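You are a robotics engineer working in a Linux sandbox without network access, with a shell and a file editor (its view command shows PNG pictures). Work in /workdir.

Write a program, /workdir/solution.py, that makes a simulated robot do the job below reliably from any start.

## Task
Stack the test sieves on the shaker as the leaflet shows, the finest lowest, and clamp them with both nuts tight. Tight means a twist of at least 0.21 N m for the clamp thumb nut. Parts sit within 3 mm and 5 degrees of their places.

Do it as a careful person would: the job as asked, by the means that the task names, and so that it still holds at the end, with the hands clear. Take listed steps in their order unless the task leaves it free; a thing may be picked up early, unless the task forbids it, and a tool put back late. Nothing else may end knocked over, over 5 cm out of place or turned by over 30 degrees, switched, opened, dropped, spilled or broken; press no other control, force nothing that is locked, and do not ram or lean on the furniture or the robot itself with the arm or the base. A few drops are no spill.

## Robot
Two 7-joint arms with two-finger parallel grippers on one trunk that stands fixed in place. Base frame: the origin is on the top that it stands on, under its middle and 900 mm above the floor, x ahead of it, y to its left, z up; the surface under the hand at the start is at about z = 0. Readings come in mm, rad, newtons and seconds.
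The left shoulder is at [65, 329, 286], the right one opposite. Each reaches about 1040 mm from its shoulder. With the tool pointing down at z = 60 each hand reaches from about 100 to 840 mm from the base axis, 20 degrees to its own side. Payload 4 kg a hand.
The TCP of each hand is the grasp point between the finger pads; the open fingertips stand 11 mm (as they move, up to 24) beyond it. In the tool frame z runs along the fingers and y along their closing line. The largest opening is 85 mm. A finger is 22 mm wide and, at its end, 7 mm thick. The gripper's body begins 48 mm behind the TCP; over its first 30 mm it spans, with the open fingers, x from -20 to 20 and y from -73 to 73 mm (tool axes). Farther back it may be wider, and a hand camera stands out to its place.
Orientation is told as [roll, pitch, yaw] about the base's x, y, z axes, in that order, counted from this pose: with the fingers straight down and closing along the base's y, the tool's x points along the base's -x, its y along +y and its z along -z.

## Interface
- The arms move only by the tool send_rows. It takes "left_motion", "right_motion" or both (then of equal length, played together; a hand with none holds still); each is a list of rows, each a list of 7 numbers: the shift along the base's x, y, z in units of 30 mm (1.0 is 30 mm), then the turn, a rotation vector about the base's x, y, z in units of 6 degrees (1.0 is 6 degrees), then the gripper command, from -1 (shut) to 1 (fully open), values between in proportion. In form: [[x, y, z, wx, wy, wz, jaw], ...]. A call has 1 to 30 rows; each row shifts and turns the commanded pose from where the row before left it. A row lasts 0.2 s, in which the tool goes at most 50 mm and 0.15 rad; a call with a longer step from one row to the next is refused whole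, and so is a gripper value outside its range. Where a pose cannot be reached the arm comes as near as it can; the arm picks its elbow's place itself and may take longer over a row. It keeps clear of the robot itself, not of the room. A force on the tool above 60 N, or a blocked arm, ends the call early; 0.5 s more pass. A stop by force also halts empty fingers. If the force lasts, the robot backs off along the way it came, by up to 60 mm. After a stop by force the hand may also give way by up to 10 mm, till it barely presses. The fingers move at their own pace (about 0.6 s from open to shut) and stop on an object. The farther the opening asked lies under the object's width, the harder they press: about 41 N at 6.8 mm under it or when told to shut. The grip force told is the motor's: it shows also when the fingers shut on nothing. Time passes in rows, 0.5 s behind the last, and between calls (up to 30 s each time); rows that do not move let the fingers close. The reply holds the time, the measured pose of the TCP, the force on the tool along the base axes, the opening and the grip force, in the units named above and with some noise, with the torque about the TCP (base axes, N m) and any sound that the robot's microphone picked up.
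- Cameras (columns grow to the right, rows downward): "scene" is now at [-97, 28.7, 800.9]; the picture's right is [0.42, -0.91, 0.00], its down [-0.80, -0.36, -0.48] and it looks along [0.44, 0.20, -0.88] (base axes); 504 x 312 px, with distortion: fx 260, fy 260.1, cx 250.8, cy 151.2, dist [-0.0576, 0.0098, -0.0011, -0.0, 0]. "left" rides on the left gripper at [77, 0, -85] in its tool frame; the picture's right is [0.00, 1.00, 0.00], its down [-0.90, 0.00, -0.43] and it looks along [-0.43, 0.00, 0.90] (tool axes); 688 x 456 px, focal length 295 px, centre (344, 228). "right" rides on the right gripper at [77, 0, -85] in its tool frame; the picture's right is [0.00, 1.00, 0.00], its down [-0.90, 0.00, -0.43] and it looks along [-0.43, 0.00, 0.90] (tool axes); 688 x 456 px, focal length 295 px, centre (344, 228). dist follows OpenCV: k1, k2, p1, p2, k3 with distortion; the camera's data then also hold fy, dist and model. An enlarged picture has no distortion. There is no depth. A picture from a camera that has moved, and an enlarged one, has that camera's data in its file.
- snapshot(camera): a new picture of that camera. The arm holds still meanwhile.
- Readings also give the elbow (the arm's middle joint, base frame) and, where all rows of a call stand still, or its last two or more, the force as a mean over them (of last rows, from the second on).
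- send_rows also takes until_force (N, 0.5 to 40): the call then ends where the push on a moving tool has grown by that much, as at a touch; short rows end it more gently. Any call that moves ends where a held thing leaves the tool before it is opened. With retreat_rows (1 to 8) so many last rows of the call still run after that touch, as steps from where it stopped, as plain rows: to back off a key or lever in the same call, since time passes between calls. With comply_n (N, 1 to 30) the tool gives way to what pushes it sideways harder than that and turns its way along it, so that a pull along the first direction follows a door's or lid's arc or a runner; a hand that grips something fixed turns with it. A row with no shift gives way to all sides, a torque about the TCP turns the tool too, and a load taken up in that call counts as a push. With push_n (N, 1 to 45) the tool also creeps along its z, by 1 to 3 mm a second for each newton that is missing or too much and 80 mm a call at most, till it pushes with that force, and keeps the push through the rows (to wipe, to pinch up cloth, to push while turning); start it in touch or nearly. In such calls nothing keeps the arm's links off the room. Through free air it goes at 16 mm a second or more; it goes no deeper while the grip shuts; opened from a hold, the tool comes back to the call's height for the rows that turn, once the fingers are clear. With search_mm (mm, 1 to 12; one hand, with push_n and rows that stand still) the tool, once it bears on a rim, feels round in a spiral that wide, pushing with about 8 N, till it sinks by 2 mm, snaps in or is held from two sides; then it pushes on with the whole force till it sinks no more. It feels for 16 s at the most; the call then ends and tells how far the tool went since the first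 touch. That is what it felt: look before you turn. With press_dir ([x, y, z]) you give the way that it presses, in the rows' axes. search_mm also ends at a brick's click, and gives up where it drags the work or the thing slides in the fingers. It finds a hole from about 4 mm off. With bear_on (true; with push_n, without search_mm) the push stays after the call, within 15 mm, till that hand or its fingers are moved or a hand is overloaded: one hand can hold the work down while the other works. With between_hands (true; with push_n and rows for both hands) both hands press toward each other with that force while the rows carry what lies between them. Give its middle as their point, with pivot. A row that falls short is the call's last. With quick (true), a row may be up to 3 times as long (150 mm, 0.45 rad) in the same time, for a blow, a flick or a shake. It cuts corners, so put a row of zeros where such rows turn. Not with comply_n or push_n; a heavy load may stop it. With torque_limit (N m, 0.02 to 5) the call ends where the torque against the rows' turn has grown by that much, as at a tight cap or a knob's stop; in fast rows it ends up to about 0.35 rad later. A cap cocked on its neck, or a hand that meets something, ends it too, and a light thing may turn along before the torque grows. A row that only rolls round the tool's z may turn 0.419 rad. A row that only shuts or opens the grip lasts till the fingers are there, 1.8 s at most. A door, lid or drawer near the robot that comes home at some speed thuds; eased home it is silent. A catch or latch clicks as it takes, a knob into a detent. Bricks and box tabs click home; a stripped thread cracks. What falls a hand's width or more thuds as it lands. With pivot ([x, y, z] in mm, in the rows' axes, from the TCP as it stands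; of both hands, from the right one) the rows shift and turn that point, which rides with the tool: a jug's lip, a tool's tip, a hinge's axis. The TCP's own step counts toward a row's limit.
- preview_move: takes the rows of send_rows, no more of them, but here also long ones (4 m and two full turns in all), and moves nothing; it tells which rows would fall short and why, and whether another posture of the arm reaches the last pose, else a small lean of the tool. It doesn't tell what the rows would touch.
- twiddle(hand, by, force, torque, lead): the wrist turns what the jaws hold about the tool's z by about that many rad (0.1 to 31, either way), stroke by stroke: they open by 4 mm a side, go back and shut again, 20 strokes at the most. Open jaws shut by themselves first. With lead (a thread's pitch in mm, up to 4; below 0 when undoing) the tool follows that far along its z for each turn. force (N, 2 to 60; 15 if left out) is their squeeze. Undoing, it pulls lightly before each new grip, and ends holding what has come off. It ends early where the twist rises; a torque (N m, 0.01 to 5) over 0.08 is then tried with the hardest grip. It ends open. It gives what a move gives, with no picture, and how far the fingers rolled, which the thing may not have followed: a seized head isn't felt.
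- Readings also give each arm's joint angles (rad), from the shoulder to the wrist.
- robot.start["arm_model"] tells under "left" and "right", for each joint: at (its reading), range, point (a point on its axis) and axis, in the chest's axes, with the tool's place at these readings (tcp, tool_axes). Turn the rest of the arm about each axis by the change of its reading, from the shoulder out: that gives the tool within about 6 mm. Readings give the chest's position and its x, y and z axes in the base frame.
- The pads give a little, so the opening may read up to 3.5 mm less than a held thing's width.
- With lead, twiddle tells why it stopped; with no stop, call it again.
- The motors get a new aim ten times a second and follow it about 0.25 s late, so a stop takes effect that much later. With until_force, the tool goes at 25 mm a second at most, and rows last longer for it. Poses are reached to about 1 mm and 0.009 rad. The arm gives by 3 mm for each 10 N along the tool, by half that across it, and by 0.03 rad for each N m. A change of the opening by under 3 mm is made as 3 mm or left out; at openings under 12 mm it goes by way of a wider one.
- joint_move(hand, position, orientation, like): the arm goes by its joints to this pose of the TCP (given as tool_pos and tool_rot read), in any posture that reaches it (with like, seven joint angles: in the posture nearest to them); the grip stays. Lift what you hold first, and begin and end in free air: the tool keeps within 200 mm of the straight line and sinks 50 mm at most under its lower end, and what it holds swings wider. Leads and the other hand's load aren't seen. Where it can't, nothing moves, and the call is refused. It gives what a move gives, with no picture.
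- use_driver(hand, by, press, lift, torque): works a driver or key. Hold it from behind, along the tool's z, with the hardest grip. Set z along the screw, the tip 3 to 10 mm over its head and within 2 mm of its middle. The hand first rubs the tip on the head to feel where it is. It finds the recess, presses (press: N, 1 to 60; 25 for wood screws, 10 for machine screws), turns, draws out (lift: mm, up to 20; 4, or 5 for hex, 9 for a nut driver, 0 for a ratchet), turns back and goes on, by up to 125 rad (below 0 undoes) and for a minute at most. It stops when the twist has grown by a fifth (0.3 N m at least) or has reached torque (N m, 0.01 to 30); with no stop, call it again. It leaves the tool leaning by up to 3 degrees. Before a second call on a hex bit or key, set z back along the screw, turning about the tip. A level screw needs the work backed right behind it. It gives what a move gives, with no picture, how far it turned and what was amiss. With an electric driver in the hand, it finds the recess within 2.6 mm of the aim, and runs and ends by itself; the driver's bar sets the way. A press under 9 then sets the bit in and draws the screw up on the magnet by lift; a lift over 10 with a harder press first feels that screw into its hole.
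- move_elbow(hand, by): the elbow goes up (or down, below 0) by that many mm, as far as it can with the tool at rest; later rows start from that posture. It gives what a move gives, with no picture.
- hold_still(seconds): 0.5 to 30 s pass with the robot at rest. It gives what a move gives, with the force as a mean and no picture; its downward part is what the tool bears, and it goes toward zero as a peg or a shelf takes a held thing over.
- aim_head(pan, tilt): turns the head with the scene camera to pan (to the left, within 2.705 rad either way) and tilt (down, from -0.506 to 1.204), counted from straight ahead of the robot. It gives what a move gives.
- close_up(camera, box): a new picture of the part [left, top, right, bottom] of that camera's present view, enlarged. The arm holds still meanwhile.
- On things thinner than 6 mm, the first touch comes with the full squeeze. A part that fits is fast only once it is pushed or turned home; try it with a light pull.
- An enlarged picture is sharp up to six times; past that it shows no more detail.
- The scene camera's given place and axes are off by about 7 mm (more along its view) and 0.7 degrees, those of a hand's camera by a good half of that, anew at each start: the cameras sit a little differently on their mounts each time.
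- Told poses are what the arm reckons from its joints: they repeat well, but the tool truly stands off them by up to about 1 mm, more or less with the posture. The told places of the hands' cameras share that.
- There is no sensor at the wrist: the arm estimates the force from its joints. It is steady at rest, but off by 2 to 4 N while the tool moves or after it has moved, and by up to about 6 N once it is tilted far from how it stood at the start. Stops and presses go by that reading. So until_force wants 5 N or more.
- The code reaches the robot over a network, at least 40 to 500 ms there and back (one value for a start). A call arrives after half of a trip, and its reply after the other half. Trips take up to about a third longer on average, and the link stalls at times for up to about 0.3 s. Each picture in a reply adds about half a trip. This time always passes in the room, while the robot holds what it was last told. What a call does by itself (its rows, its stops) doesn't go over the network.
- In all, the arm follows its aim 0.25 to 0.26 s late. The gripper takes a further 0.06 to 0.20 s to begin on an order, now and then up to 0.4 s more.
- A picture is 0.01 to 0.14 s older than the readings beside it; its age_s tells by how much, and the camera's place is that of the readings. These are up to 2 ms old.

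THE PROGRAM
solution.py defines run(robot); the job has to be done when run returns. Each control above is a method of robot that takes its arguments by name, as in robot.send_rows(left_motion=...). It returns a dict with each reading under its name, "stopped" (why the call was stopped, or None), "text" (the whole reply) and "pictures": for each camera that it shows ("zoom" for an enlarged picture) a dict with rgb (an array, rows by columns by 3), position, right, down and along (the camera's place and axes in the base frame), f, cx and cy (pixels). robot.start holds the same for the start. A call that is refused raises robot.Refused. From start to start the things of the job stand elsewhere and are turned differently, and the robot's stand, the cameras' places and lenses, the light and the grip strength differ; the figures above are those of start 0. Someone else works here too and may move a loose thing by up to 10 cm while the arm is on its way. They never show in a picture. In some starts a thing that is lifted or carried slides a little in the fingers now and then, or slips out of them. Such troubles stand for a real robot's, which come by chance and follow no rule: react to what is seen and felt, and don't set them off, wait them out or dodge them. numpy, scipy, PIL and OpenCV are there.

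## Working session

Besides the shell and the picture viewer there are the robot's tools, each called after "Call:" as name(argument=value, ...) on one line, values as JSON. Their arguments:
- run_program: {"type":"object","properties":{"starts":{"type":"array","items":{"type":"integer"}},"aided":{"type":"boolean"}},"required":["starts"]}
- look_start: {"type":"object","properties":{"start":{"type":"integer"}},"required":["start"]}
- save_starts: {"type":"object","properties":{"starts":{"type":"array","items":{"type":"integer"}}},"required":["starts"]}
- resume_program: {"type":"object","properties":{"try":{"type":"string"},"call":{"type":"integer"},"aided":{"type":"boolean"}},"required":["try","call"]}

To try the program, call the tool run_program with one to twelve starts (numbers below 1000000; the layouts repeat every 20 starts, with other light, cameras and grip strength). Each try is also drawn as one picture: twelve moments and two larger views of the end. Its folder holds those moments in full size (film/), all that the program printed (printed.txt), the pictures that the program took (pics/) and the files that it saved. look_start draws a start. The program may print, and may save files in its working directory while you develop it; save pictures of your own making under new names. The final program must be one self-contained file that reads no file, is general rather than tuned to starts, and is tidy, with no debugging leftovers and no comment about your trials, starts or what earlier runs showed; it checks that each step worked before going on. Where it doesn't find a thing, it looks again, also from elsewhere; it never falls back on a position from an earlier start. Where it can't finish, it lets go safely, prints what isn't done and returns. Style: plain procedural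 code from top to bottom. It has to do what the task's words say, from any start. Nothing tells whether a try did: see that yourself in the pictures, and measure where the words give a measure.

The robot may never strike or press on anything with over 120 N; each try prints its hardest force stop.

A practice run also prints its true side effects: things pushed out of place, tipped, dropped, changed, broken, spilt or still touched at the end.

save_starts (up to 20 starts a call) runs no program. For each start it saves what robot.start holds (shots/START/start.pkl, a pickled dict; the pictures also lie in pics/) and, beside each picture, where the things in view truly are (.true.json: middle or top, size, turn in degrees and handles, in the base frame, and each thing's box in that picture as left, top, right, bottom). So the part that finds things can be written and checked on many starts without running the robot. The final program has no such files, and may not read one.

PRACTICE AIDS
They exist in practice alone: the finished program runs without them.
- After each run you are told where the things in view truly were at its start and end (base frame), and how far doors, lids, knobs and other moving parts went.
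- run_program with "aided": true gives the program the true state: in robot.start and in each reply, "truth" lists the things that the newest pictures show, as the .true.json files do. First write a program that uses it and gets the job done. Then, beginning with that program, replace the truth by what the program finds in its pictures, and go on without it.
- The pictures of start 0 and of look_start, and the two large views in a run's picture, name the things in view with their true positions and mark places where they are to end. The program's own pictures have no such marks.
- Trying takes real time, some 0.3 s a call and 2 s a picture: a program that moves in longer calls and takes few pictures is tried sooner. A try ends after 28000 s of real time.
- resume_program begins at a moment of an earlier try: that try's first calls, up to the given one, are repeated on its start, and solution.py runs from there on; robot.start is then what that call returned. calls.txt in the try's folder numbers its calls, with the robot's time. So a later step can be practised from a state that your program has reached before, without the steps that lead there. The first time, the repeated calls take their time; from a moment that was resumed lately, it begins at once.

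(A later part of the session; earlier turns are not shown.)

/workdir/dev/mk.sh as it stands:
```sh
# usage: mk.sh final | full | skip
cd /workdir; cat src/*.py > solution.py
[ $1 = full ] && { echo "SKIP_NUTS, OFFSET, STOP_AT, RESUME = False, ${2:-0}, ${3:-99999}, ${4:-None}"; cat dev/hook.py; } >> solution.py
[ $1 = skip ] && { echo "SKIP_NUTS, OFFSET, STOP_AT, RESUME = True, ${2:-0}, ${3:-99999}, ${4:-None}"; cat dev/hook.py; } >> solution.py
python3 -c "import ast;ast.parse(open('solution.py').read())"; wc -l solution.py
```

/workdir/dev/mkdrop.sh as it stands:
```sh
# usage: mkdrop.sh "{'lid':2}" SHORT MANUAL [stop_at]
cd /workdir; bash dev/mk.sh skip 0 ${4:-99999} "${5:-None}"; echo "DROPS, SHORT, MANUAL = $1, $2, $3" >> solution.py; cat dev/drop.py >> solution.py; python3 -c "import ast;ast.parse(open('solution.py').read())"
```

```bash
cd /workdir; cat src/6_job.py
```

```text
# ---------------------------------------------------------------- the steps of the job

SURVEY = [((415, -200, 330), (0, 20, -5)), ((350, -60, 330), (25, 15, -20)), ((310, -380, 330), (0, 20, -90)),
          ((230, -150, 340), (0, 20, -180)), ((280, -60, 340), (25, 10, -180)), ((330, -170, 340), (0, 20, -270)),
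          ((330, -140, 340), (0, -10, -270))]
GOOD_FIT = 0.22
# Each turn at a nut asks for the next torque (N m): the last ones are for fingers that slip, and still over 0.21.
TIGHTENING_TORQUES = (0.33, 0.33, 0.33, 0.33, 0.29, 0.26)
UNDOING_TORQUES = (0.6, 0.6, 0.6, 0.6)
THREAD_PITCH = 1.25
TIGHT_NUT_HEIGHT = 228.0
MOST_TRIES = 12


def look_around(w):
    """Views of the bench from both hands, each time from somewhat other places."""
    views = []
    offset = yawed(140 * w['surveys']) @ [25.0 * bool(w['surveys']), 0, 0] + [0, 30, 0]
    w['surveys'] += 1
    for hand in sorted(HANDS, key=w['parked'].get):
        back_out(w, hand)
        set_jaw(w, hand, 85)
        side = HANDS[hand]
        for (x, y, z), (roll, pitch, yaw) in SURVEY:
            try:
                go(w, hand, [(tool_axes(side * roll, pitch, side * yaw), offset + [x, side * y, z])])
                views.append(look(w, hand))
            except Trouble as trouble:
                print('One view is left out:', trouble)
    return views


def trust(w, name, place):
    """How likely a thing is at a place: less where it was sought in vain, or where something else has always stood."""
    in_vain = sum(np.linalg.norm(other - place) < 25 for other in w['wrong'].get(name, []))
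    taken = name in w['handled'] and (abs(w['fixtures'] - place)[:, :2].max(1) < MAP_STEP).any()
    return 0.7 ** in_vain * (0.5 if taken else 1)


def survey(w):
    """Find the board, the shaker, all that is still loose, and whatever else stands in the way."""
    views = look_around(w)
    if not w['white']:
        w['mount'] = calibrate(views)
        views = [mount_view(view, w['mount'][view['hand']]) for view in views]
        w['board'] = find_board(views)
        for hand in HANDS:
            own = [view for view in views if view['hand'] == hand]
            w['white'][hand], w['bias'][hand] = board_white(own, w['board']), reading_bias(own)
    for view in views:
        view['white'] = w['white'][view['hand']]
    board, cells = w['board'], plane(0, MAP_STEP)
    (R, t), quality = find_shaker(views, board)
    if quality < GOOD_FIT:
        raise Trouble('the shaker is not to be seen')
    w['shaker'], w['things'] = (yawed(np.degrees(np.arctan2(R[1, 0], R[0, 0]))), t), {}
    beside_shaker = footprints({'shaker': w['shaker']}, 2)
    near_board = np.clip(1.3 - beyond_board(board, cells) / 250, 0, 1)
    stacked = {name: seat_of(w, name, None) for name in w['placed'] if name not in NUTS}
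    for name, (hand, place) in w['nuts'].items():
        place[:2] = min(rods(w), key=lambda rod: np.linalg.norm(rod - place))[:2]
        stacked[name] = R, place
    for name in [*SIEVE_HUES, 'bar', 'lid', 'pan', *NUTS]:
        if name in w['placed']:
            continue
        free, doubt = footprints(w['things'], 2), 0.17
        points = likely_places(name, views, BOARD_TOP, free * beside_shaker * near_board)
        if name in w['handled']:
            # What has been in the fingers may have fallen: onto the shaker or the stack, and any way up.
            points, doubt = [seat_of(w, name, hand)[1] for hand in HANDS], 0.02
            top = max([46] + [body(shape_of(below), pose)[:, 2].max() for below, pose in stacked.items()])
            for mark in ('lid', 'pan') if name == 'lid' else (name,):
                points += likely_places(mark, views, BOARD_TOP, free * beside_shaker * near_board)
                for level in (46, top):
                    points += likely_places(mark, views, level, free * (1 - beside_shaker))
        found = candidates(name, views, board, points, {**stacked, **w['things']}, doubt)
        if found:
            w['things'][name] = best_of((pose, merit * trust(w, name, pose[1])) for pose, merit in found)[0]
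    if 'bar' in w['things'] and not len(w['rests']):
        R, t = w['things']['bar']
        w['rests'] = grid([-43, -40, -37, 37, 40, 43], span(18, 3), [-5]) @ R.T + t
    w['clutter'] = clutter(views, board, w['things'])
    if not w['handled']:
        w['fixtures'] = cells[w['clutter'] > 0]
    w['stale'] = False


def inspect(w, name, plan):
    """Measure a loose thing closely, from two sides, on the way to where it is thought to lie."""
    hand, shape, point = plan['hand'], shape_of(name), w['things'][name][1]
    within, views = 22 if name in w['handled'] else 14, []
    for way in ([side_view(w, name, plan)], plan['way']):
        go(w, hand, way)
        views.append(look(w, hand, point, shape['size'] + within + 4))
    (R, t), quality = locate(name, w['things'][name], views, w['board'], within, rounds=2)
    if quality < GOOD_FIT or likeness(name, (R, t), views) < 0.3:
        raise lost(w, name, f'the {name} is not where it was seen')
    R, t = levelled((R, t), 7)
    gap = clearance(shape, (R, t), w['board'])
    if abs(gap) < 5 and shape is not BAR:
        t = t + (t - views[1]['eye']) * gap / (views[1]['eye'][2] - t[2])
    w['things'][name] = R, t
    return R, t


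def feel_to(w, hand, pose, step):
    """Go on by feel; a touch that is not felt again at once was none. Tells how far from the pose the hand stays."""
    for _ in range(4):
        before = tool_pose(w, hand)[1]
        touched = glide(w, hand, pose, step, touch=6)
        here = tool_pose(w, hand)[1]
        if not touched or np.linalg.norm(here - before) < 1.5 or np.linalg.norm(here - pose[1]) < 5:
            break
    return np.linalg.norm(here - pose[1])


def pick(w, name):
    """Take a thing: look at it from close by, come down on it by feel, look once more, and close the fingers."""
    shape = shape_of(name)
    first = plan_grasp(w, name, w['things'][name])
    w['trying'] = first['hand'], first['grasp'][0]
    pose = inspect(w, name, first)
    plan = plan_grasp(w, name, pose, first)
    hand, (R, t) = plan['hand'], plan['grasp']
    w['trying'] = hand, R
    if hand != first['hand'] or angle(R.T, first['grasp'][0].T).max() > 16:
        go(w, hand, plan['way'])
    w['jaw'][hand], w['way_back'][hand] = plan['opening'], [place for _, place in plan['way']]
    glide(w, hand, plan['way'][-1])
    glide(w, hand, (R, t - 45 * R[:, 2]))
    if feel_to(w, hand, (R, t), 5) > 3:
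        w['stale'] = True
        raise Trouble(f'the fingers touched something on the way to the {name}')
    view = look(w, hand, pose[1], shape['size'] + 12)
    now, quality = fit(shape, pose, [view], 3, (3, 3, 3, 4, 4, 4))
    if quality < GOOD_FIT or likeness(name, now, [view]) < 0.3:
        w['stale'] = True
        raise Trouble(f'the {name} has been moved')
    if shape is NUT and fit(shape, other_way_up(shape, now), [view], 3, (3, 3, 3, 4, 4, 4))[1] > quality + 0.04:
        w['things'][name] = other_way_up(shape, now)
        raise Trouble(f'the {name} lies the other way up')
    w['handled'].add(name)
    set_jaw(w, hand, 0)
    if abs(opening_of(w, hand) - plan['width']) > 4:
        set_jaw(w, hand, plan['opening'])
        w['stale'] = True
        raise Trouble(f'the fingers did not close on the {name}')
    R_held, t_held = compose(inverse(view['tool']), now)
    w['held'] = {'name': name, 'hand': hand, 'width': plan['width'], 'pose': (R_held, t_held * [1, 0, 1]),
                 'origin': (plan['way'], plan['grasp'])}
    if glide(w, hand, (R, t + (35 if t[2] > 200 else 15) * UP), 5, touch=18):
        let_go(w, plan['opening'])
        raise Trouble(f'the {name} is stuck')
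    del w['things'][name]
    back_out(w, hand)


def measure_held(w):
    """See how the thing sits in the fingers now; it may have slid or turned between the pads."""
    held = w['held']
    shape, hand = shape_of(held['name']), held['hand']
    view = look(w, hand, compose(tool_pose(w, hand), held['pose'])[1], shape['size'] + 12)
    view['free'][:] = 1  # The edges right beside the fingers count too.
    axes, (R, t) = view['tool'][0], compose(view['tool'], held['pose'])
    turns = turn(np.outer(np.radians(sorted(span(45, 3), key=abs)), axes[:, 1])) @ R
    ray = unit(t - view['eye'])
    shifts = np.outer(span(12, 0.7), np.cross(ray, axes[:, 1]))
    starts = [(R, t)]
    for depth in (-5, 0, 5, 10):
        starts += spot(shape, t + depth * ray, turns, shifts, [view], 1)
    pose, quality = best_of(fit(shape, start, [view], 2.5, (6, 1, 6, 2, 10, 2), axes) for start in starts)
    if quality < GOOD_FIT:
        raise Trouble(f"the {held['name']} cannot be made out in the fingers")
    held['pose'] = compose(inverse(view['tool']), pose)


def sight_level(shape, pose, views, swivel):
    """The pose of a level thing of known height, found within a few mm and so many degrees, and how well it fits."""
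    starts = [shifted(pose, by) for by in grid([0, -2.5, 2.5], [0, -2.5, 2.5], [0])]
    return best_of(fit(shape, start, views, 2, (4, 4, 0.3, 0.05, 0.05, swivel)) for start in starts)


def measure_seat(w, hand, name, seat):
    """Sight the shaker or its rods, and give the pose in which a thing belongs as this hand sees it."""
    R, t = seat
    top = np.r_[t[:2], ROD_TOP]
    if name in NUTS:
        (_, found), quality = sight_level(ONE_TIP, (R, top), [look(w, hand, top, 16)], 0.05)
    elif name == 'pan':
        (_, found), quality = sight_level(SHAKER, w['shaker'], [look(w, hand, w['shaker'][1], 45)], 0.05)
    else:
        tips = [look(w, hand, tip, 16) for tip in rods(w)]
        (R, found), quality = sight_level(BOTH_TIPS, (R, top), tips, 2 if name == 'bar' else 0.05)
    if quality > GOOD_FIT:
        return R, np.r_[found[:2], t[2]]
    if name in STACK[1:]:
        # The held part can hide the rods; the part below is sighted as well.
        return seat
    w['stale'] = True
    raise Trouble(f'the seat for the {name} is not where it was seen')


def measure_stack(w, hand, seat):
    """The seat, moved to right over the topmost part of the stack."""
    name = w['placed'][-1]
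    below = seat_of(w, name, hand)
    view = look(w, hand, below[1], 45)
    below, quality = sight_level(SIEVE, below, [view], 0.05)
    if quality < GOOD_FIT or likeness(name, below, [view]) < 0.3:
        w['placed'].pop()
        w['stale'] = True
        raise Trouble(f'the {name} is no longer in its place')
    return seat[0], np.r_[below[1][:2], seat[1][2]]


def let_go(w, opening):
    hand, w['held'] = w['held']['hand'], None
    set_jaw(w, hand, opening)


def set_down(w):
    """Put the held thing on a free place of the board, as upright as the hand can, to take it afresh."""
    held = w['held']
    hand, name = held['hand'], held['name']
    way, (R, t) = plan_setting_down(w)
    go(w, hand, way)
    w['way_back'][hand].append(way[-1][1])
    feel_to(w, hand, (R, t - UP), 2)
    R, t = compose(tool_pose(w, hand), held['pose'])
    if angle(R[:, 2], UP) < 50:
        R, t = aligning(R[:, 2], UP) @ R, np.r_[t[:2], BOARD_TOP - shape_of(name)['points'][:, 2].min()]
    else:
        w['stale'] = True  # It may topple or roll.
    w['things'][name] = R, t
    let_go(w, held['width'] + 14)
    back_out(w, hand)


def lower_into(w, seat):
    """Lower the held thing by feel, and feel round for the seat if it lands on the rim; tells whether it went in."""
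    held = w['held']
    hand = held['hand']
    before, t = tool_for(held, seat, w['aim'][hand][0])
    clear = 42 if held['name'] == 'bar' else 25
    glide(w, hand, (before, t + clear * UP), 30)
    measure_held(w)
    R, t = tool_for(held, seat, before)
    if angle(R.T, before.T).max() > 5:
        return False
    glide(w, hand, (R, t + (clear - 14) * UP), 5)
    if feel_to(w, hand, (R, t - 4 * UP), 1) > 7:
        # The shaker is light and may be dragged along, so it has to be sighted anew afterwards.
        w['stale'] = True
        send(w, hand, np.zeros(6), 5, push_n=8, search_mm=4, press_dir=[0, 0, -1])
        feel_to(w, hand, (R, np.r_[w['aim'][hand][1][:2], t[2] - 4]), 1)
        measure_held(w)
    return compose(tool_pose(w, hand), held['pose'])[1][2] < seat[1][2] + 3


def straighten(w, hand, seat):
    """Each part has some play in the one below: use it to bring the stack over the middle of the shaker."""
    for lift in (1.0, 0.0, -0.7):
        w['aim'][hand] = tool = tool_pose(w, hand)
        off = seat[1] - compose(tool, w['held']['pose'])[1]
        glide(w, hand, shifted(tool, np.r_[np.clip(off[:2], -0.8, 0.8), lift]))


def put_in_seat(w, name):
    """Put the held thing in its seat and let go; gives the seat, or None if the thing has to be taken afresh."""
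    held = w['held']
    hand = held['hand']
    seat = seat_of(w, name, hand)
    for _ in range(3):
        measure_held(w)
        way = plan_placing(w, seat)
        if way is None:
            break
        go(w, hand, way)
        seat = measure_seat(w, hand, name, seat)
        entry = measure_stack(w, hand, seat) if name in STACK[1:] else seat
        measure_held(w)
        R, t = tool_for(held, entry, way[-1][0])
        if angle(R.T, way[-1][0].T).max() < 5:
            hover = np.r_[t[:2], HOVER_HEIGHT]
            glide(w, hand, (R, hover))
            w['way_back'][hand] += [way[-1][1], hover]
            if lower_into(w, entry):
                if name in STACK[1:]:
                    straighten(w, hand, seat)
                let_go(w, held['width'] + 8)
                return seat
        back_out(w, hand)
    return None


def check_seated(w, hand, name, seat):
    """Back off from a thing that was put in its seat, and see that it sits right."""
    shape = shape_of(name)
    glide(w, hand, shifted(w['aim'][hand], 45 * UP), 15)
    view = look(w, hand, seat[1], shape['size'] + 10)
    spread = (1.5, 1.5, 4, 0.3 if shape is BAR else 5, 5, 1)
    (R, t), quality = best_of(fit(shape, shifted(seat, up * UP), [view], 2.5, spread, seat[0]) for up in (0, 3, 6))
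    if quality < GOOD_FIT:
        w['stale'] = True
        raise Trouble(f'the {name} is not to be seen in its place')
    if (abs(t - seat[1]) > [3.5, 3.5, 4]).any() or angle(R[:, 2], UP) > 4:
        w['things'][name] = R, t
        raise Trouble(f'the {name} does not sit right')


def centre_on_nut(w, hand, place):
    """Put the open fingers round the nut on a rod, and give its place. Turning it off centre would rock the shaker,
    so it is sighted from two opposite sides: then the camera's error cancels."""
    R, above = w['aim'][hand][0], UP * (fingertip(30) - 2.5)
    R = aligning(R[:, 2], -UP) @ R
    w['jaw'][hand] = 44
    glide(w, hand, (R, place + above), 5)
    roll, sightings = np.degrees(w['reply'][f'{hand}_joint angles'][6]), []
    for side in (88, -88) if roll > 0 else (-88, 88):
        glide(w, hand, (yawed(HANDS[hand] * (side - roll)) @ R, place + above))
        view = look(w, hand, place, 28)
        (_, t), quality = best_of(fit(NUT, (np.eye(3), np.r_[place[:2], z]), [view], 2.5, (2, 2, 3, 3, 3, 1))
                                  for z in np.linspace(TIGHT_NUT_HEIGHT - 1, ROD_TOP, 5))
        if quality > GOOD_FIT:
            sightings.append((t, t - view['eye']))
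    if len(sightings) == 2:
        z = np.mean([t[2] for t, _ in sightings])
        place = np.mean([t + ray * (z - t[2]) / ray[2] for t, ray in sightings], 0)
    glide(w, hand, (w['aim'][hand][0], place + above))
    return place


def turn_nut(w, hand, place, way):
    """Turn the nut at this place down its rod till it is tight (way 1), or up till it comes off (way -1); tells
    whether it did, and where the nut then is."""
    w['way_back'][hand] = [np.r_[place[:2], SAFE_HEIGHT]]
    for torque in TIGHTENING_TORQUES if way > 0 else UNDOING_TORQUES:
        place = centre_on_nut(w, hand, place)
        reply = w['robot'].twiddle(hand=hand, by=30 * way, lead=THREAD_PITCH * way, torque=torque)
        stopped = note(w, hand, reply) or ''
        if opening_of(w, hand) < 26:
            break
        advance = reply['fingers rolled'] * THREAD_PITCH / (2 * np.pi)
        place = np.r_[place[:2], np.clip(place[2] - advance, TIGHT_NUT_HEIGHT, ROD_TOP)]
        if ('torque asked' if way > 0 else 'come off') in stopped:
            return True, place
    return False, place


def screw_on(w, hand, name, seat):
    """Tighten the nut that stands on a rod's tip and see that it came down on the bar; if not, undo it again."""
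    tight, place = turn_nut(w, hand, seat[1], 1)
    place = centre_on_nut(w, hand, place)
    if not tight or place[2] > TIGHT_NUT_HEIGHT + 3:
        turn_nut(w, hand, place, -1)
        set_jaw(w, hand, 44)
        w['stale'] = True
        raise Trouble(f'the {name} did not run down its rod')
    w['nuts'][name] = hand, place


def install(w, name):
    """Bring one thing from wherever it lies to its place, or else lay it down so that it can be taken better."""
    if name not in w['things']:
        w['stale'] = True
        raise Trouble(f'the {name} is not to be seen')
    pick(w, name)
    hand = w['held']['hand']
    seat = put_in_seat(w, name)
    if seat is None:
        set_down(w)
        return
    (screw_on if name in NUTS else check_seated)(w, hand, name, seat)
    w['placed'].append(name)
    back_out(w, hand)


def retighten(w, name):
    """Drawing down one end of the bar may ease the other: try a nut once more when both are on."""
    hand, place = w['nuts'][name]
    turns = yawed(np.arange(0, 360, 15)) @ FINGERS_DOWN
    R = turns[posture(w, hand, turns, place)[1].argmax()]
    go(w, hand, [(R, np.r_[place[:2], SAFE_HEIGHT]), (R, place + 45 * UP)])
    set_jaw(w, hand, 44)
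    if not turn_nut(w, hand, place, 1)[0]:
        raise Trouble(f'the {name} does not get tight')
    w['tight'].append(name)
    back_out(w, hand)


def get_clear(w, retire):
    """Put down what is held and get the hands away; a move that goes wrong is tried once more."""
    for _ in range(2):
        try:
            if w['held']:
                set_down(w)
            for hand in HANDS:
                retire(w, hand)
            return
        except Trouble as trouble:
            print('While backing off:', trouble)


def steps_left(w):
    return ([(install, name) for name in [*STACK, 'bar', *NUTS] if name not in w['placed']]
            + [(retighten, name) for name in NUTS if name not in w['tight']])


def run(robot):
    start = robot.start
    chest = np.array(start['chest position'], float)
    # All that is known of the robot, the bench and the progress of the job.
    w = {'robot': robot, 'reply': start, 'lens': start['pictures'], 'white': {},
         'mount': dict.fromkeys(HANDS, np.zeros(6)), 'bias': dict.fromkeys(HANDS, np.zeros(3)),
         'shoulder': {hand: chest + np.array(start['arm_model'][hand]['point'][0]) * [1, 1, 0] for hand in HANDS},
         'jaw': dict.fromkeys(HANDS, 85), 'parked': dict.fromkeys(HANDS, False),
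         'way_back': {hand: [] for hand in HANDS}, 'held': None,
         'surveys': 0, 'stale': True, 'things': {}, 'rests': np.zeros((0, 3)), 'wrong': {}, 'failed': {},
         'handled': set(), 'placed': [], 'nuts': {}, 'tight': []}
    w['aim'] = {hand: tool_pose(w, hand) for hand in HANDS}
    tried = []
    while steps_left(w) and tried.count(steps_left(w)[0]) < MOST_TRIES and not w['held']:
        step, name = steps_left(w)[0]
        tried.append((step, name))
        w['trying'] = None
        try:
            if w['stale']:
                survey(w)
            step(w, name)
        except Trouble as trouble:
            print('Trouble:', trouble)
            if w['trying']:
                w['failed'].setdefault(name, []).append(w['trying'])
            get_clear(w, back_out)
    get_clear(w, park)
    for step, name in steps_left(w):
        print(f"Not done: the {name} is not {'in its place' if step is install else 'known to be tight'}.")
    if w['held']:
        print(f"The {w['held']['name']} could not be set down and is still in the hand.")
    if not steps_left(w):
        print('The sieves are stacked and both nuts are tight.')
```

```bash
cd /workdir; cat dev/hook.py | head -120; bash dev/mkdrop.sh "{'pan':1,'sieve':1,'lid':1}" True 0
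```

```text
# ================= dev hook (practice only)
import pickle as _pk, time as _tm, traceback as _tb
np.set_printoptions(precision=1, suppress=True, linewidth=200)
_D = {'truth': None, 'fits': [], 'tiles': [], 'rec': [], 'views': []}
_log = open('log.txt', 'w'); _calls = open('moves.txt', 'w')
_KIND = {'pan': 'catch pan', 'lid': 'sieve lid', 'bar': 'clamp bar', 'first nut': 'clamp thumb nut', 'second nut': 'clamp thumb nut', 'shaker': 'sieve shaker'}
def _say(*a):
    print('%6.0f' % _D['w']['reply']['time'] if 'w' in _D else '', *a, file=_log, flush=True)
_print = print
def print(*a, **k):
    _print(*a, **k)
    if 'file' not in k: _say('>>>', *a)
class _Robot:
    def __init__(s, r): s.r = r; s.start = r.start; s.Refused = r.Refused
    def __getattr__(s, n):
        def call(**k):
            if _D.get('calls', 0) >= STOP_AT: raise SystemExit
            try: out = getattr(s.r, n)(**k)
            except s.Refused as e:
                _print('refused', n, k, e, file=_calls, flush=True); raise
            _D['calls'] = _D.get('calls', 0) + 1
            if 'left_tool_pos' in out:
                h = k.get('hand') or ('left' if 'left_motion' in k else 'right' if 'right_motion' in k else _D.get('h', 'right')); _D['h'] = h
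                m = np.array(k.get(h + '_motion', np.zeros((0, 7))))
                _print('c%d %.1f' % (_D['calls'], out['time']), n, h, '%dx' % len(m), m[:, :3].sum(0) * 30 if len(m) else np.array(k.get('position', [])), k.get('until_force', ''), '->', np.array(out[h + '_tool_pos']), np.degrees(out[h + '_tool_rot']), 'F', np.array(out[h + '_contact_force']), 'o', out[h + '_opening'], 'q', ' '.join('%.2f' % a for a in out[h + '_joint angles']), (out['stopped'] or '')[:90], file=_calls, flush=True)
            if n == 'twiddle' and _D['truth']:
                c = np.array(_D['shaker']['centre'][:2]); T = s.r.snapshot(camera='scene')['truth']
                _say('   stack', ' '.join('%s%d:%d,%d' % (x['name'].split()[-1][0], x['centre'][2], *(np.array(x['centre'][:2]) - c)) for x in sorted(T, key=lambda x: x['centre'][2]) if np.linalg.norm(np.array(x['centre'][:2]) - c) < 10 and x['name'] != 'sieve shaker'))
            if out.get('truth'):
                _D['truth'] = out['truth']
                for x in out['truth']:
                    if x['name'] == 'sieve shaker': _D['shaker'] = x
            if n == 'twiddle' or 'search_mm' in k:
                h = k.get('hand') or ('left' if 'left_motion' in k else 'right')
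                _say('   ' + n, (out.get('stopped') or '')[-75:][:60], out[h + '_tool_pos'], out[h + '_contact_force'], out[h + '_torque'], {a: b for a, b in out.items() if not a.startswith(('left', 'right', 'chest', 'head', 'text', 'pic', 'truth', 'time', 'stopped'))})
            elif out.get('stopped') and 'until_force' not in k: _say('   stopped', out['stopped'])
            if 'sound' in out and out['sound']: _say('   sound', out['sound'])
            return out
        return call
def _true(name, t):
    c = [x for x in _D['truth'] or [] if x['name'] == _KIND.get(name, 'test sieve')]
    if not c: return ''
    x = min(c, key=lambda x: np.linalg.norm(t - x['centre']))
    return 'err %s true tilt %s' % (t - x['centre'], x.get('tilt', 0))
def _seat(name, t):
    x = _D.get('shaker')
    if not x: return ''
    c = [np.array(x['centre'])[:2] + s * 58 * yawed(x['yaw'])[:2, 0] for s in ((-1, 1) if name in NUTS else (0,))]
    return 'err %s' % min((t[:2] - p for p in c), key=np.linalg.norm)
def _tile(shape, pose, v, label, size=200):
    R, t = pose
    c = np.array(v['rgb'].shape[1::-1]) / 2; s = v['rgb'].shape[0] / 2 * 1.1; k = 2 * s / size
    im = cv2.warpAffine(cv2.GaussianBlur(v['rgb'], (0, 0), 0.9), np.array([[k, 0, c[0] - s], [0, k, c[1] - s]]), (size, size), flags=cv2.WARP_INVERSE_MAP | cv2.INTER_LINEAR).clip(0, 255).astype(np.uint8)
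    P, _, seen = outline(shape, (v['eye'] - t)[None] @ R); W = (P[0] @ R.T + t)[seen[0]]
    for u, ok in zip((project(v, W) - c + s) / k, shows(v, W)):
        if ok and 0 <= u[0] < size - 1 and 0 <= u[1] < size - 1: im[int(round(u[1])), int(round(u[0]))] = (0, 255, 0); im[int(round(u[1])), int(round(u[0])) - 1] = (0, 255, 0)
    cv2.putText(im, label, (2, 12), 0, 0.4, (0, 0, 0), 3); cv2.putText(im, label, (2, 12), 0, 0.4, (255, 255, 0), 1)
    _D['tiles'].append(im)
def _pack(v):
    d = {k: x for k, x in v.items() if k not in ('rgb', 'log', 'free')}
    d['png'] = cv2.imencode('.webp', v['rgb'].astype(np.uint8), [cv2.IMWRITE_WEBP_QUALITY, 97])[1]; d['truth'] = _D['truth']
    return d
_fit, _look, _run = fit, look, run
def fit(shape, pose, views, *a):
    r = _fit(shape, pose, views, *a); _D['fits'].append((r[1], r[0], shape, views)); return r
def look(w, *a):
    v = _look(w, *a); _D['views'].append(_pack(v)); return v
def _state(w):
    return _pk.loads(_pk.dumps({k: x for k, x in w.items() if k not in ('robot', 'reply', 'lens', 'clutter')}))
def _wrap(fn, named, draw=True):
    f = globals()[fn]
    def g(w, *a):
        _D['w'] = w; name = named(w, *a); before = _state(w); n0 = len(_D['views']); _D['fits'] = []; res = None; c0 = _D.get('calls', 0)
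        try:
            res = f(w, *a); return res
        finally:
            msg = ''
            if draw and _D['fits']:
                q, pose, shape, views = max(_D['fits'], key=lambda x: x[0])
                if fn == 'inspect' and res: pose = res
                msg = 'q %.2f at %s tilt %.1f %s' % (q, pose[1], angle(pose[0][:, 2], UP), _true(name, pose[1]) if fn != 'measure_seat' else _seat(name, pose[1]))
                for v in views: _tile(shape, pose, v, '%d %s %s %.2f' % (len(_D['rec']), fn[-5:], name[:4], q))
                if w['held'] and fn in ('measure_held', 'pick'): msg += ' held %s lean %.1f open %.1f' % (w['held']['pose'][1], angle(w['held']['pose'][0][:, 2], -UP), opening_of(w, w['held']['hand']))
                _D['rec'].append({'fn': fn, 'name': name, 'args': a, 'w': before, 'views': _D['views'][n0:], 'pose': pose, 'q': q})
                msg = '#%d ' % (len(_D['rec']) - 1) + msg
            if fn == 'survey':
                _D['surveys'] = _D.get('surveys', []) + [{'views': _D['views'][n0:], 'w': _state(w), 'clutter': w.get('clutter')}]
                _say('bias', w['bias'], 'mount', [m[:3] for m in w['mount'].values()])
                msg = ' | '.join('%s %s %.0f' % (n[:4], p[1].round(), angle(p[0][:, 2], UP)) for n, p in w['things'].items())
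            if fn == 'plan_grasp' and res: msg = '%s slant %.0f lean %.0f' % (res['hand'], angle(res['grasp'][0][:, 2], -UP), angle(res['grasp'][0][:, 2], -a[1][0][:, 2]))
            if fn == 'lower_into': msg = '%s above %s F %s' % (res, w['held'] and (compose(tool_pose(w, w['held']['hand']), w['held']['pose'])[1] - a[0][1]), np.array(w['reply'][before['held']['hand'] + '_contact_force']))
            if fn == 'straighten': msg = 'left %s' % (w['held'] and compose(tool_pose(w, a[0]), w['held']['pose'])[1] - a[1][1])
            if fn == 'plan_placing': msg = 'ok' if res else 'none'
            _say('c%d' % _D.get('calls', 0), fn, name, msg); _D['fits'] = []
    globals()[fn] = g
_held = lambda w, *a: w['held']['name']
for _n, _m, _d in (('inspect', lambda w, n, *a: n, 1), ('pick', lambda w, n: n, 1), ('measure_held', _held, 1), ('measure_seat', lambda w, h, n, *a: n, 1),
                   ('measure_stack', lambda *a: 'stack', 1), ('straighten', _held, 0), ('check_seated', lambda w, h, n, *a: n, 1), ('survey', lambda w, *a: '', 0), ('plan_grasp', lambda w, n, *a: n, 0), ('lower_into', _held, 0),
                   ('plan_placing', _held, 0), ('set_down', _held, 0), ('turn_nut', lambda w, *a: '', 0)):
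    _wrap(_n, _m, _d)
if SKIP_NUTS:
    def retighten(w, name): w['tight'].append(name)
    def screw_on(w, hand, name, seat):
        w['way_back'][hand] = [np.r_[seat[1][:2], SAFE_HEIGHT]]; w['nuts'][name] = hand, centre_on_nut(w, hand, seat[1])
_con = centre_on_nut
def centre_on_nut(w, hand, place):
    _D['fits'] = []; n0 = len(_D['views']); p = _con(w, hand, place); F = _D['fits']
    B = [max(F[k:k + 5], key=lambda x: x[0]) for k in (0, 5)]
    for b in B: _tile(NUT, b[1], b[3][0], 'centre %.2f' % b[0])
    _say('c%d' % _D['calls'], 'centre', hand, place, '->', p, 'moved', p - place, ' '.join('%s q%.2f t%.0f' % (b[1][1] - p, b[0], angle(b[1][0][:, 2], UP)) for b in B), _seat('first nut', p)); _D['fits'] = []
    return p
_stl = steps_left
def steps_left(w):
    if RESUME and not _D.get('resumed'):
        _D['resumed'] = True; w.update(_pk.load(open(RESUME[0], 'rb'))['states'][RESUME[1]]); _D['calls'] = RESUME[1]
    _D['w'] = w
    _D.setdefault('states', {})[_D.get('calls', 0)] = _pk.loads(_pk.dumps({**_state(w), 'clutter': w.get('clutter'), 'lens': {h: {**p, 'rgb': np.zeros((456, 688, 0))} for h, p in w['lens'].items()}}))
    return _stl(w)
1642 solution.py
```

Call:
run_program(starts=[601,604,607,613], aided=true)

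```text
start 601: the program ran to its end; ended at 1527 s after 737 calls; force stops 0; side effects: none; picture: runs/032_start601/film.png
truly, at the start (base frame, mm): sieve shaker middle [350.0, -20.0, 123.0], turned -90.0 degrees; catch pan middle [300.0, -186.0, 25.0], turned 75.0 degrees; test sieve middle [420.0, 154.0, 25.0], turned 82.0 degrees; test sieve middle [384.0, -193.0, 25.0], turned -95.0 degrees; test sieve middle [194.0, 182.0, 22.0], turned 15.0 degrees; test sieve middle [207.0, -263.0, 25.0], turned 145.0 degrees; test sieve middle [323.0, 130.0, 25.0], turned -10.0 degrees; test sieve middle [214.0, -174.0, 25.0], turned 2.0 degrees; sieve lid middle [461.0, -39.0, 24.0], turned -107.0 degrees; clamp bar middle [250.0, -20.0, 25.0], turned -90.0 degrees; clamp thumb nut middle [243.0, 115.0, 20.0], turned -90.0 degrees; clamp thumb nut middle [181.0, -378.0, 8.0], turned 72.0 degrees; print key middle [593.0, -160.0, 79.0], slid to -0.0 (shut 0.0, open 3.0); label printer cover middle [661.0, -120.0, 91.0], turned to -0.0 degrees (shut 0.0, open 95.0); sealer jaw middle [640.0, -451.0, 160.0], turned to -24.0 degrees (shut -24.0, open 0.0); label printer middle [610.0, -120.0, 51.0], turned -90.0 degrees
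truly, at the end (base frame, mm): sieve shaker middle [350.0, -20.0, 123.0], turned -90.0 degrees; catch pan middle [350.0, -20.0, 59.0], turned -58.0 degrees; test sieve middle [420.0, 154.0, 25.0], turned 82.0 degrees; test sieve middle [384.0, -193.0, 25.0], turned -95.0 degrees; test sieve middle [350.0, -20.0, 79.0], turned 162.0 degrees; test sieve middle [207.0, -264.0, 25.0], turned 145.0 degrees; test sieve middle [323.0, 130.0, 25.0], turned -10.0 degrees; test sieve middle [214.0, -173.0, 25.0], turned 2.0 degrees; sieve lid middle [349.0, -20.0, 98.0], turned 42.0 degrees; clamp bar middle [250.0, -20.0, 25.0], turned -90.0 degrees; clamp thumb nut middle [243.0, 115.0, 20.0], turned -90.0 degrees; clamp thumb nut middle [181.0, -378.0, 8.0], turned 72.0 degrees; teal t-shirt middle [98.0, 734.0, 32.0], its own corners (two of the hem, then the upper outer ends) [[19.0, 729.0, 1.0], [91.0, 739.0, 1.0], [147.0, 636.0, 1.0], [43.0, 811.0, 1.0]], the middle of its top edge [182.0, 712.0, 5.0], 20% lying open; bench brush middle [250.0, 670.0, 7.0], turned -82.0 degrees; probe thermometer middle [249.0, 443.0, 9.0], turned -100.0 degrees; sample pouch middle [320.0, -645.0, 6.0]
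truly, parts that move: print key slides from 0 (shut) to 3 (open) mm: -0 at the start, -0 to -0 on the way, -0 at the end; label printer cover turns from 0 (shut) to 95 (open) degrees: -0 at the start, -0 to -0 on the way, -0 at the end; sealer jaw turns from -24 (shut) to 0 (open) degrees: -24 at the start, -24 to -24 on the way, -24 at the end; grinder crank turns from 0 (shut) to 360 (open) degrees: -0 at the start, -0 to -0 on the way, -0 at the end; sealer timer dial turns from 0 (shut) to 100 (open) degrees: 0 at the start, 0 to 0 on the way, 0 at the end
Trouble: the pan has been moved
Trouble: the pan is not where it was seen
Trouble: the pan is not where it was seen
The sieves are stacked and both nuts are tight.

start 604: the program ran to its end; ended at 1568 s after 653 calls; force stops 0; side effects: none; picture: runs/032_start604/film.png
truly, at the start (base frame, mm): sieve shaker middle [350.0, 30.0, 123.0], turned -90.0 degrees; catch pan middle [427.0, -278.0, 25.0], turned 108.0 degrees; test sieve middle [436.0, 156.0, 25.0], turned 96.0 degrees; test sieve middle [196.0, -174.0, 22.0], turned -139.0 degrees; test sieve middle [307.0, 287.0, 25.0], turned -12.0 degrees; test sieve middle [419.0, -134.0, 25.0], turned 141.0 degrees; test sieve middle [349.0, 166.0, 25.0], turned 105.0 degrees; test sieve middle [318.0, -241.0, 25.0], turned -124.0 degrees; sieve lid middle [420.0, 311.0, 24.0], turned -104.0 degrees; clamp bar middle [250.0, 30.0, 25.0], turned -90.0 degrees; clamp thumb nut middle [169.0, 289.0, 8.0], turned 77.0 degrees; clamp thumb nut middle [209.0, -268.0, 20.0], turned -161.0 degrees; sieve stack leaflet middle [635.0, 238.0, 133.0], turned -88.0 degrees; print key middle [593.0, -110.0, 79.0], slid to -0.0 (shut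 0.0, open 3.0); roasted bean jar middle [410.0, 400.0, 50.0], turned -90.0 degrees; sealer jaw middle [640.0, -401.0, 160.0], turned to -24.0 degrees (shut -24.0, open 0.0)
truly, at the end (base frame, mm): sieve shaker middle [350.0, 30.0, 123.0], turned -90.0 degrees; catch pan middle [350.0, 30.0, 59.0], turned 41.0 degrees; test sieve middle [350.0, 30.0, 79.0], turned -34.0 degrees; test sieve middle [196.0, -174.0, 22.0], turned -139.0 degrees; test sieve middle [307.0, 287.0, 25.0], turned -12.0 degrees; test sieve middle [419.0, -134.0, 25.0], turned 141.0 degrees; test sieve middle [340.0, 156.0, 25.0], turned 92.0 degrees; test sieve middle [320.0, -247.0, 25.0], turned -125.0 degrees; sieve lid middle [351.0, 30.0, 98.0], turned 59.0 degrees; clamp bar middle [250.0, 30.0, 25.0], turned -90.0 degrees; clamp thumb nut middle [169.0, 289.0, 8.0], turned 77.0 degrees; clamp thumb nut middle [209.0, -268.0, 20.0], turned -161.0 degrees; probe thermometer middle [249.0, 493.0, 9.0], turned -100.0 degrees; teal t-shirt middle [98.0, 784.0, 32.0], its own corners (two of the hem, then the upper outer ends) [[19.0, 779.0, 1.0], [91.0, 789.0, 1.0], [148.0, 686.0, 1.0], [43.0, 861.0, 1.0]], the middle of its top edge [182.0, 762.0, 5.0], 20% lying open; bench brush middle [250.0, 720.0, 7.0], turned -82.0 degrees; sample pouch middle [320.0, -595.0, 6.0]
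truly, parts that move: print key slides from 0 (shut) to 3 (open) mm: -0 at the start, -0 to -0 on the way, -0 at the end; sealer jaw turns from -24 (shut) to 0 (open) degrees: -24 at the start, -24 to -24 on the way, -24 at the end; label printer cover turns from 0 (shut) to 95 (open) degrees: -0 at the start, -0 to -0 on the way, -0 at the end; grinder crank turns from 0 (shut) to 360 (open) degrees: -0 at the start, -0 to -0 on the way, -0 at the end; sealer timer dial turns from 0 (shut) to 100 (open) degrees: 0 at the start, 0 to 0 on the way, 0 at the end
The sieves are stacked and both nuts are tight.

start 607: the program ran to its end; ended at 1197 s after 571 calls; force stops 0; side effects: none; picture: runs/032_start607/film.png
truly, at the start (base frame, mm): sieve shaker middle [350.0, 30.0, 123.0], turned -90.0 degrees; catch pan middle [234.0, -211.0, 25.0], turned 82.0 degrees; test sieve middle [461.0, 255.0, 25.0], turned -167.0 degrees; test sieve middle [263.0, -122.0, 25.0], turned 58.0 degrees; test sieve middle [147.0, 216.0, 13.0], turned 129.0 degrees; test sieve middle [367.0, -129.0, 25.0], turned -16.0 degrees; test sieve middle [323.0, 180.0, 25.0], turned -10.0 degrees; test sieve middle [366.0, -271.0, 25.0], turned -71.0 degrees; sieve lid middle [457.0, 100.0, 24.0], turned 155.0 degrees; clamp bar middle [250.0, 30.0, 25.0], turned -90.0 degrees; clamp thumb nut middle [286.0, 312.0, 20.0], turned -55.0 degrees; clamp thumb nut middle [219.0, -291.0, 10.0], turned -114.0 degrees; sieve stack leaflet middle [624.0, 253.0, 133.0], turned -89.0 degrees; roasted bean jar middle [410.0, 400.0, 50.0], turned -90.0 degrees; print key middle [593.0, -110.0, 79.0], slid to -0.0 (shut 0.0, open 3.0); cup of grounds middle [370.0,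 530.0, 33.0], turned -90.0 degrees
truly, at the end (base frame, mm): sieve shaker middle [350.0, 30.0, 123.0], turned -90.0 degrees; catch pan middle [350.0, 30.0, 59.0], turned 135.0 degrees; test sieve middle [350.0, 30.0, 79.0], turned -26.0 degrees; test sieve middle [263.0, -122.0, 25.0], turned 58.0 degrees; test sieve middle [147.0, 216.0, 13.0], turned 129.0 degrees; test sieve middle [388.0, -110.0, 25.0], turned -19.0 degrees; test sieve middle [323.0, 180.0, 25.0], turned -10.0 degrees; test sieve middle [366.0, -271.0, 25.0], turned -71.0 degrees; sieve lid middle [350.0, 29.0, 98.0], turned -9.0 degrees; clamp bar middle [250.0, 30.0, 25.0], turned -90.0 degrees; clamp thumb nut middle [286.0, 312.0, 20.0], turned -55.0 degrees; clamp thumb nut middle [219.0, -291.0, 10.0], turned -114.0 degrees; probe thermometer middle [249.0, 493.0, 9.0], turned -100.0 degrees; teal t-shirt middle [98.0, 784.0, 32.0], its own corners (two of the hem, then the upper outer ends) [[19.0, 779.0, 1.0], [91.0, 789.0, 1.0], [148.0, 686.0, 1.0], [43.0, 861.0, 1.0]], the middle of its top edge [182.0, 762.0, 5.0], 20% lying open; bench brush middle [250.0, 720.0, 7.0], turned -82.0 degrees; sample pouch middle [320.0, -595.0, 6.0]
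truly, parts that move: print key slides from 0 (shut) to 3 (open) mm: -0 at the start, -0 to -0 on the way, -0 at the end; grinder crank turns from 0 (shut) to 360 (open) degrees: -0 at the start, -0 to -0 on the way, -0 at the end; label printer cover turns from 0 (shut) to 95 (open) degrees: -0 at the start, -0 to -0 on the way, -0 at the end; sealer jaw turns from -24 (shut) to 0 (open) degrees: -24 at the start, -24 to -24 on the way, -24 at the end; sealer timer dial turns from 0 (shut) to 100 (open) degrees: 0 at the start, 0 to 0 on the way, 0 at the end
Trouble: the 200 um sieve has been moved
The sieves are stacked and both nuts are tight.

start 613: the program ran to its end; ended at 1473 s after 665 calls; force stops 0; side effects: none; picture: runs/032_start613/film.png
truly, at the start (base frame, mm): sieve shaker middle [367.0, 13.0, 123.0], turned 89.0 degrees; catch pan middle [440.0, -221.0, 25.0], turned -5.0 degrees; test sieve middle [439.0, 155.0, 25.0], turned -134.0 degrees; test sieve middle [323.0, -120.0, 25.0], turned -70.0 degrees; test sieve middle [260.0, 318.0, 25.0], turned -8.0 degrees; test sieve middle [216.0, -138.0, 25.0], turned -35.0 degrees; test sieve middle [325.0, 166.0, 25.0], turned 127.0 degrees; test sieve middle [310.0, -291.0, 21.0], turned -129.0 degrees; sieve lid middle [410.0, 258.0, 24.0], turned 11.0 degrees; clamp bar middle [250.0, 30.0, 25.0], turned -90.0 degrees; clamp thumb nut middle [213.0, 250.0, 20.0], turned -12.0 degrees; clamp thumb nut middle [208.0, -318.0, 8.0], turned -123.0 degrees; print key middle [593.0, -110.0, 79.0], slid to -0.0 (shut 0.0, open 3.0); label printer cover middle [661.0, -70.0, 91.0], turned to -0.0 degrees (shut 0.0, open 95.0); sealer jaw middle [640.0, -401.0, 160.0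], turned to -24.0 degrees (shut -24.0, open 0.0); sieve stack leaflet middle [647.0, 246.0, 133.0], turned -84.0 degrees
truly, at the end (base frame, mm): sieve shaker middle [367.0, 13.0, 123.0], turned 89.0 degrees; catch pan middle [367.0, 14.0, 59.0], turned 179.0 degrees; test sieve middle [439.0, 155.0, 25.0], turned -134.0 degrees; test sieve middle [322.0, -118.0, 25.0], turned -72.0 degrees; test sieve middle [260.0, 319.0, 25.0], turned -9.0 degrees; test sieve middle [216.0, -138.0, 25.0], turned -35.0 degrees; test sieve middle [325.0, 165.0, 25.0], turned 127.0 degrees; test sieve middle [367.0, 14.0, 79.0], turned 70.0 degrees; sieve lid middle [366.0, 15.0, 98.0], turned -27.0 degrees; clamp bar middle [250.0, 30.0, 25.0], turned -90.0 degrees; clamp thumb nut middle [213.0, 250.0, 20.0], turned -12.0 degrees; clamp thumb nut middle [208.0, -318.0, 8.0], turned -123.0 degrees; probe thermometer middle [243.0, 494.0, 9.0], turned -109.0 degrees; teal t-shirt middle [98.0, 784.0, 32.0], its own corners (two of the hem, then the upper outer ends) [[19.0, 779.0, 1.0], [91.0, 789.0, 1.0], [147.0, 686.0, 1.0], [43.0, 861.0, 1.0]], the middle of its top edge [182.0, 762.0, 5.0], 20% lying open; bench brush middle [250.0, 720.0, 7.0], turned -82.0 degrees; sample pouch middle [320.0, -595.0, 6.0]
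truly, parts that move: print key slides from 0 (shut) to 3 (open) mm: -0 at the start, -0 to -0 on the way, -0 at the end; label printer cover turns from 0 (shut) to 95 (open) degrees: -0 at the start, -0 to -0 on the way, -0 at the end; sealer jaw turns from -24 (shut) to 0 (open) degrees: -24 at the start, -24 to -24 on the way, -24 at the end; grinder crank turns from 0 (shut) to 360 (open) degrees: -0 at the start, -0 to -0 on the way, -0 at the end; sealer timer dial turns from 0 (shut) to 100 (open) degrees: 0 at the start, 0 to 0 on the way, 0 at the end
Trouble: the lid has been moved
The sieves are stacked and both nuts are tight.
```

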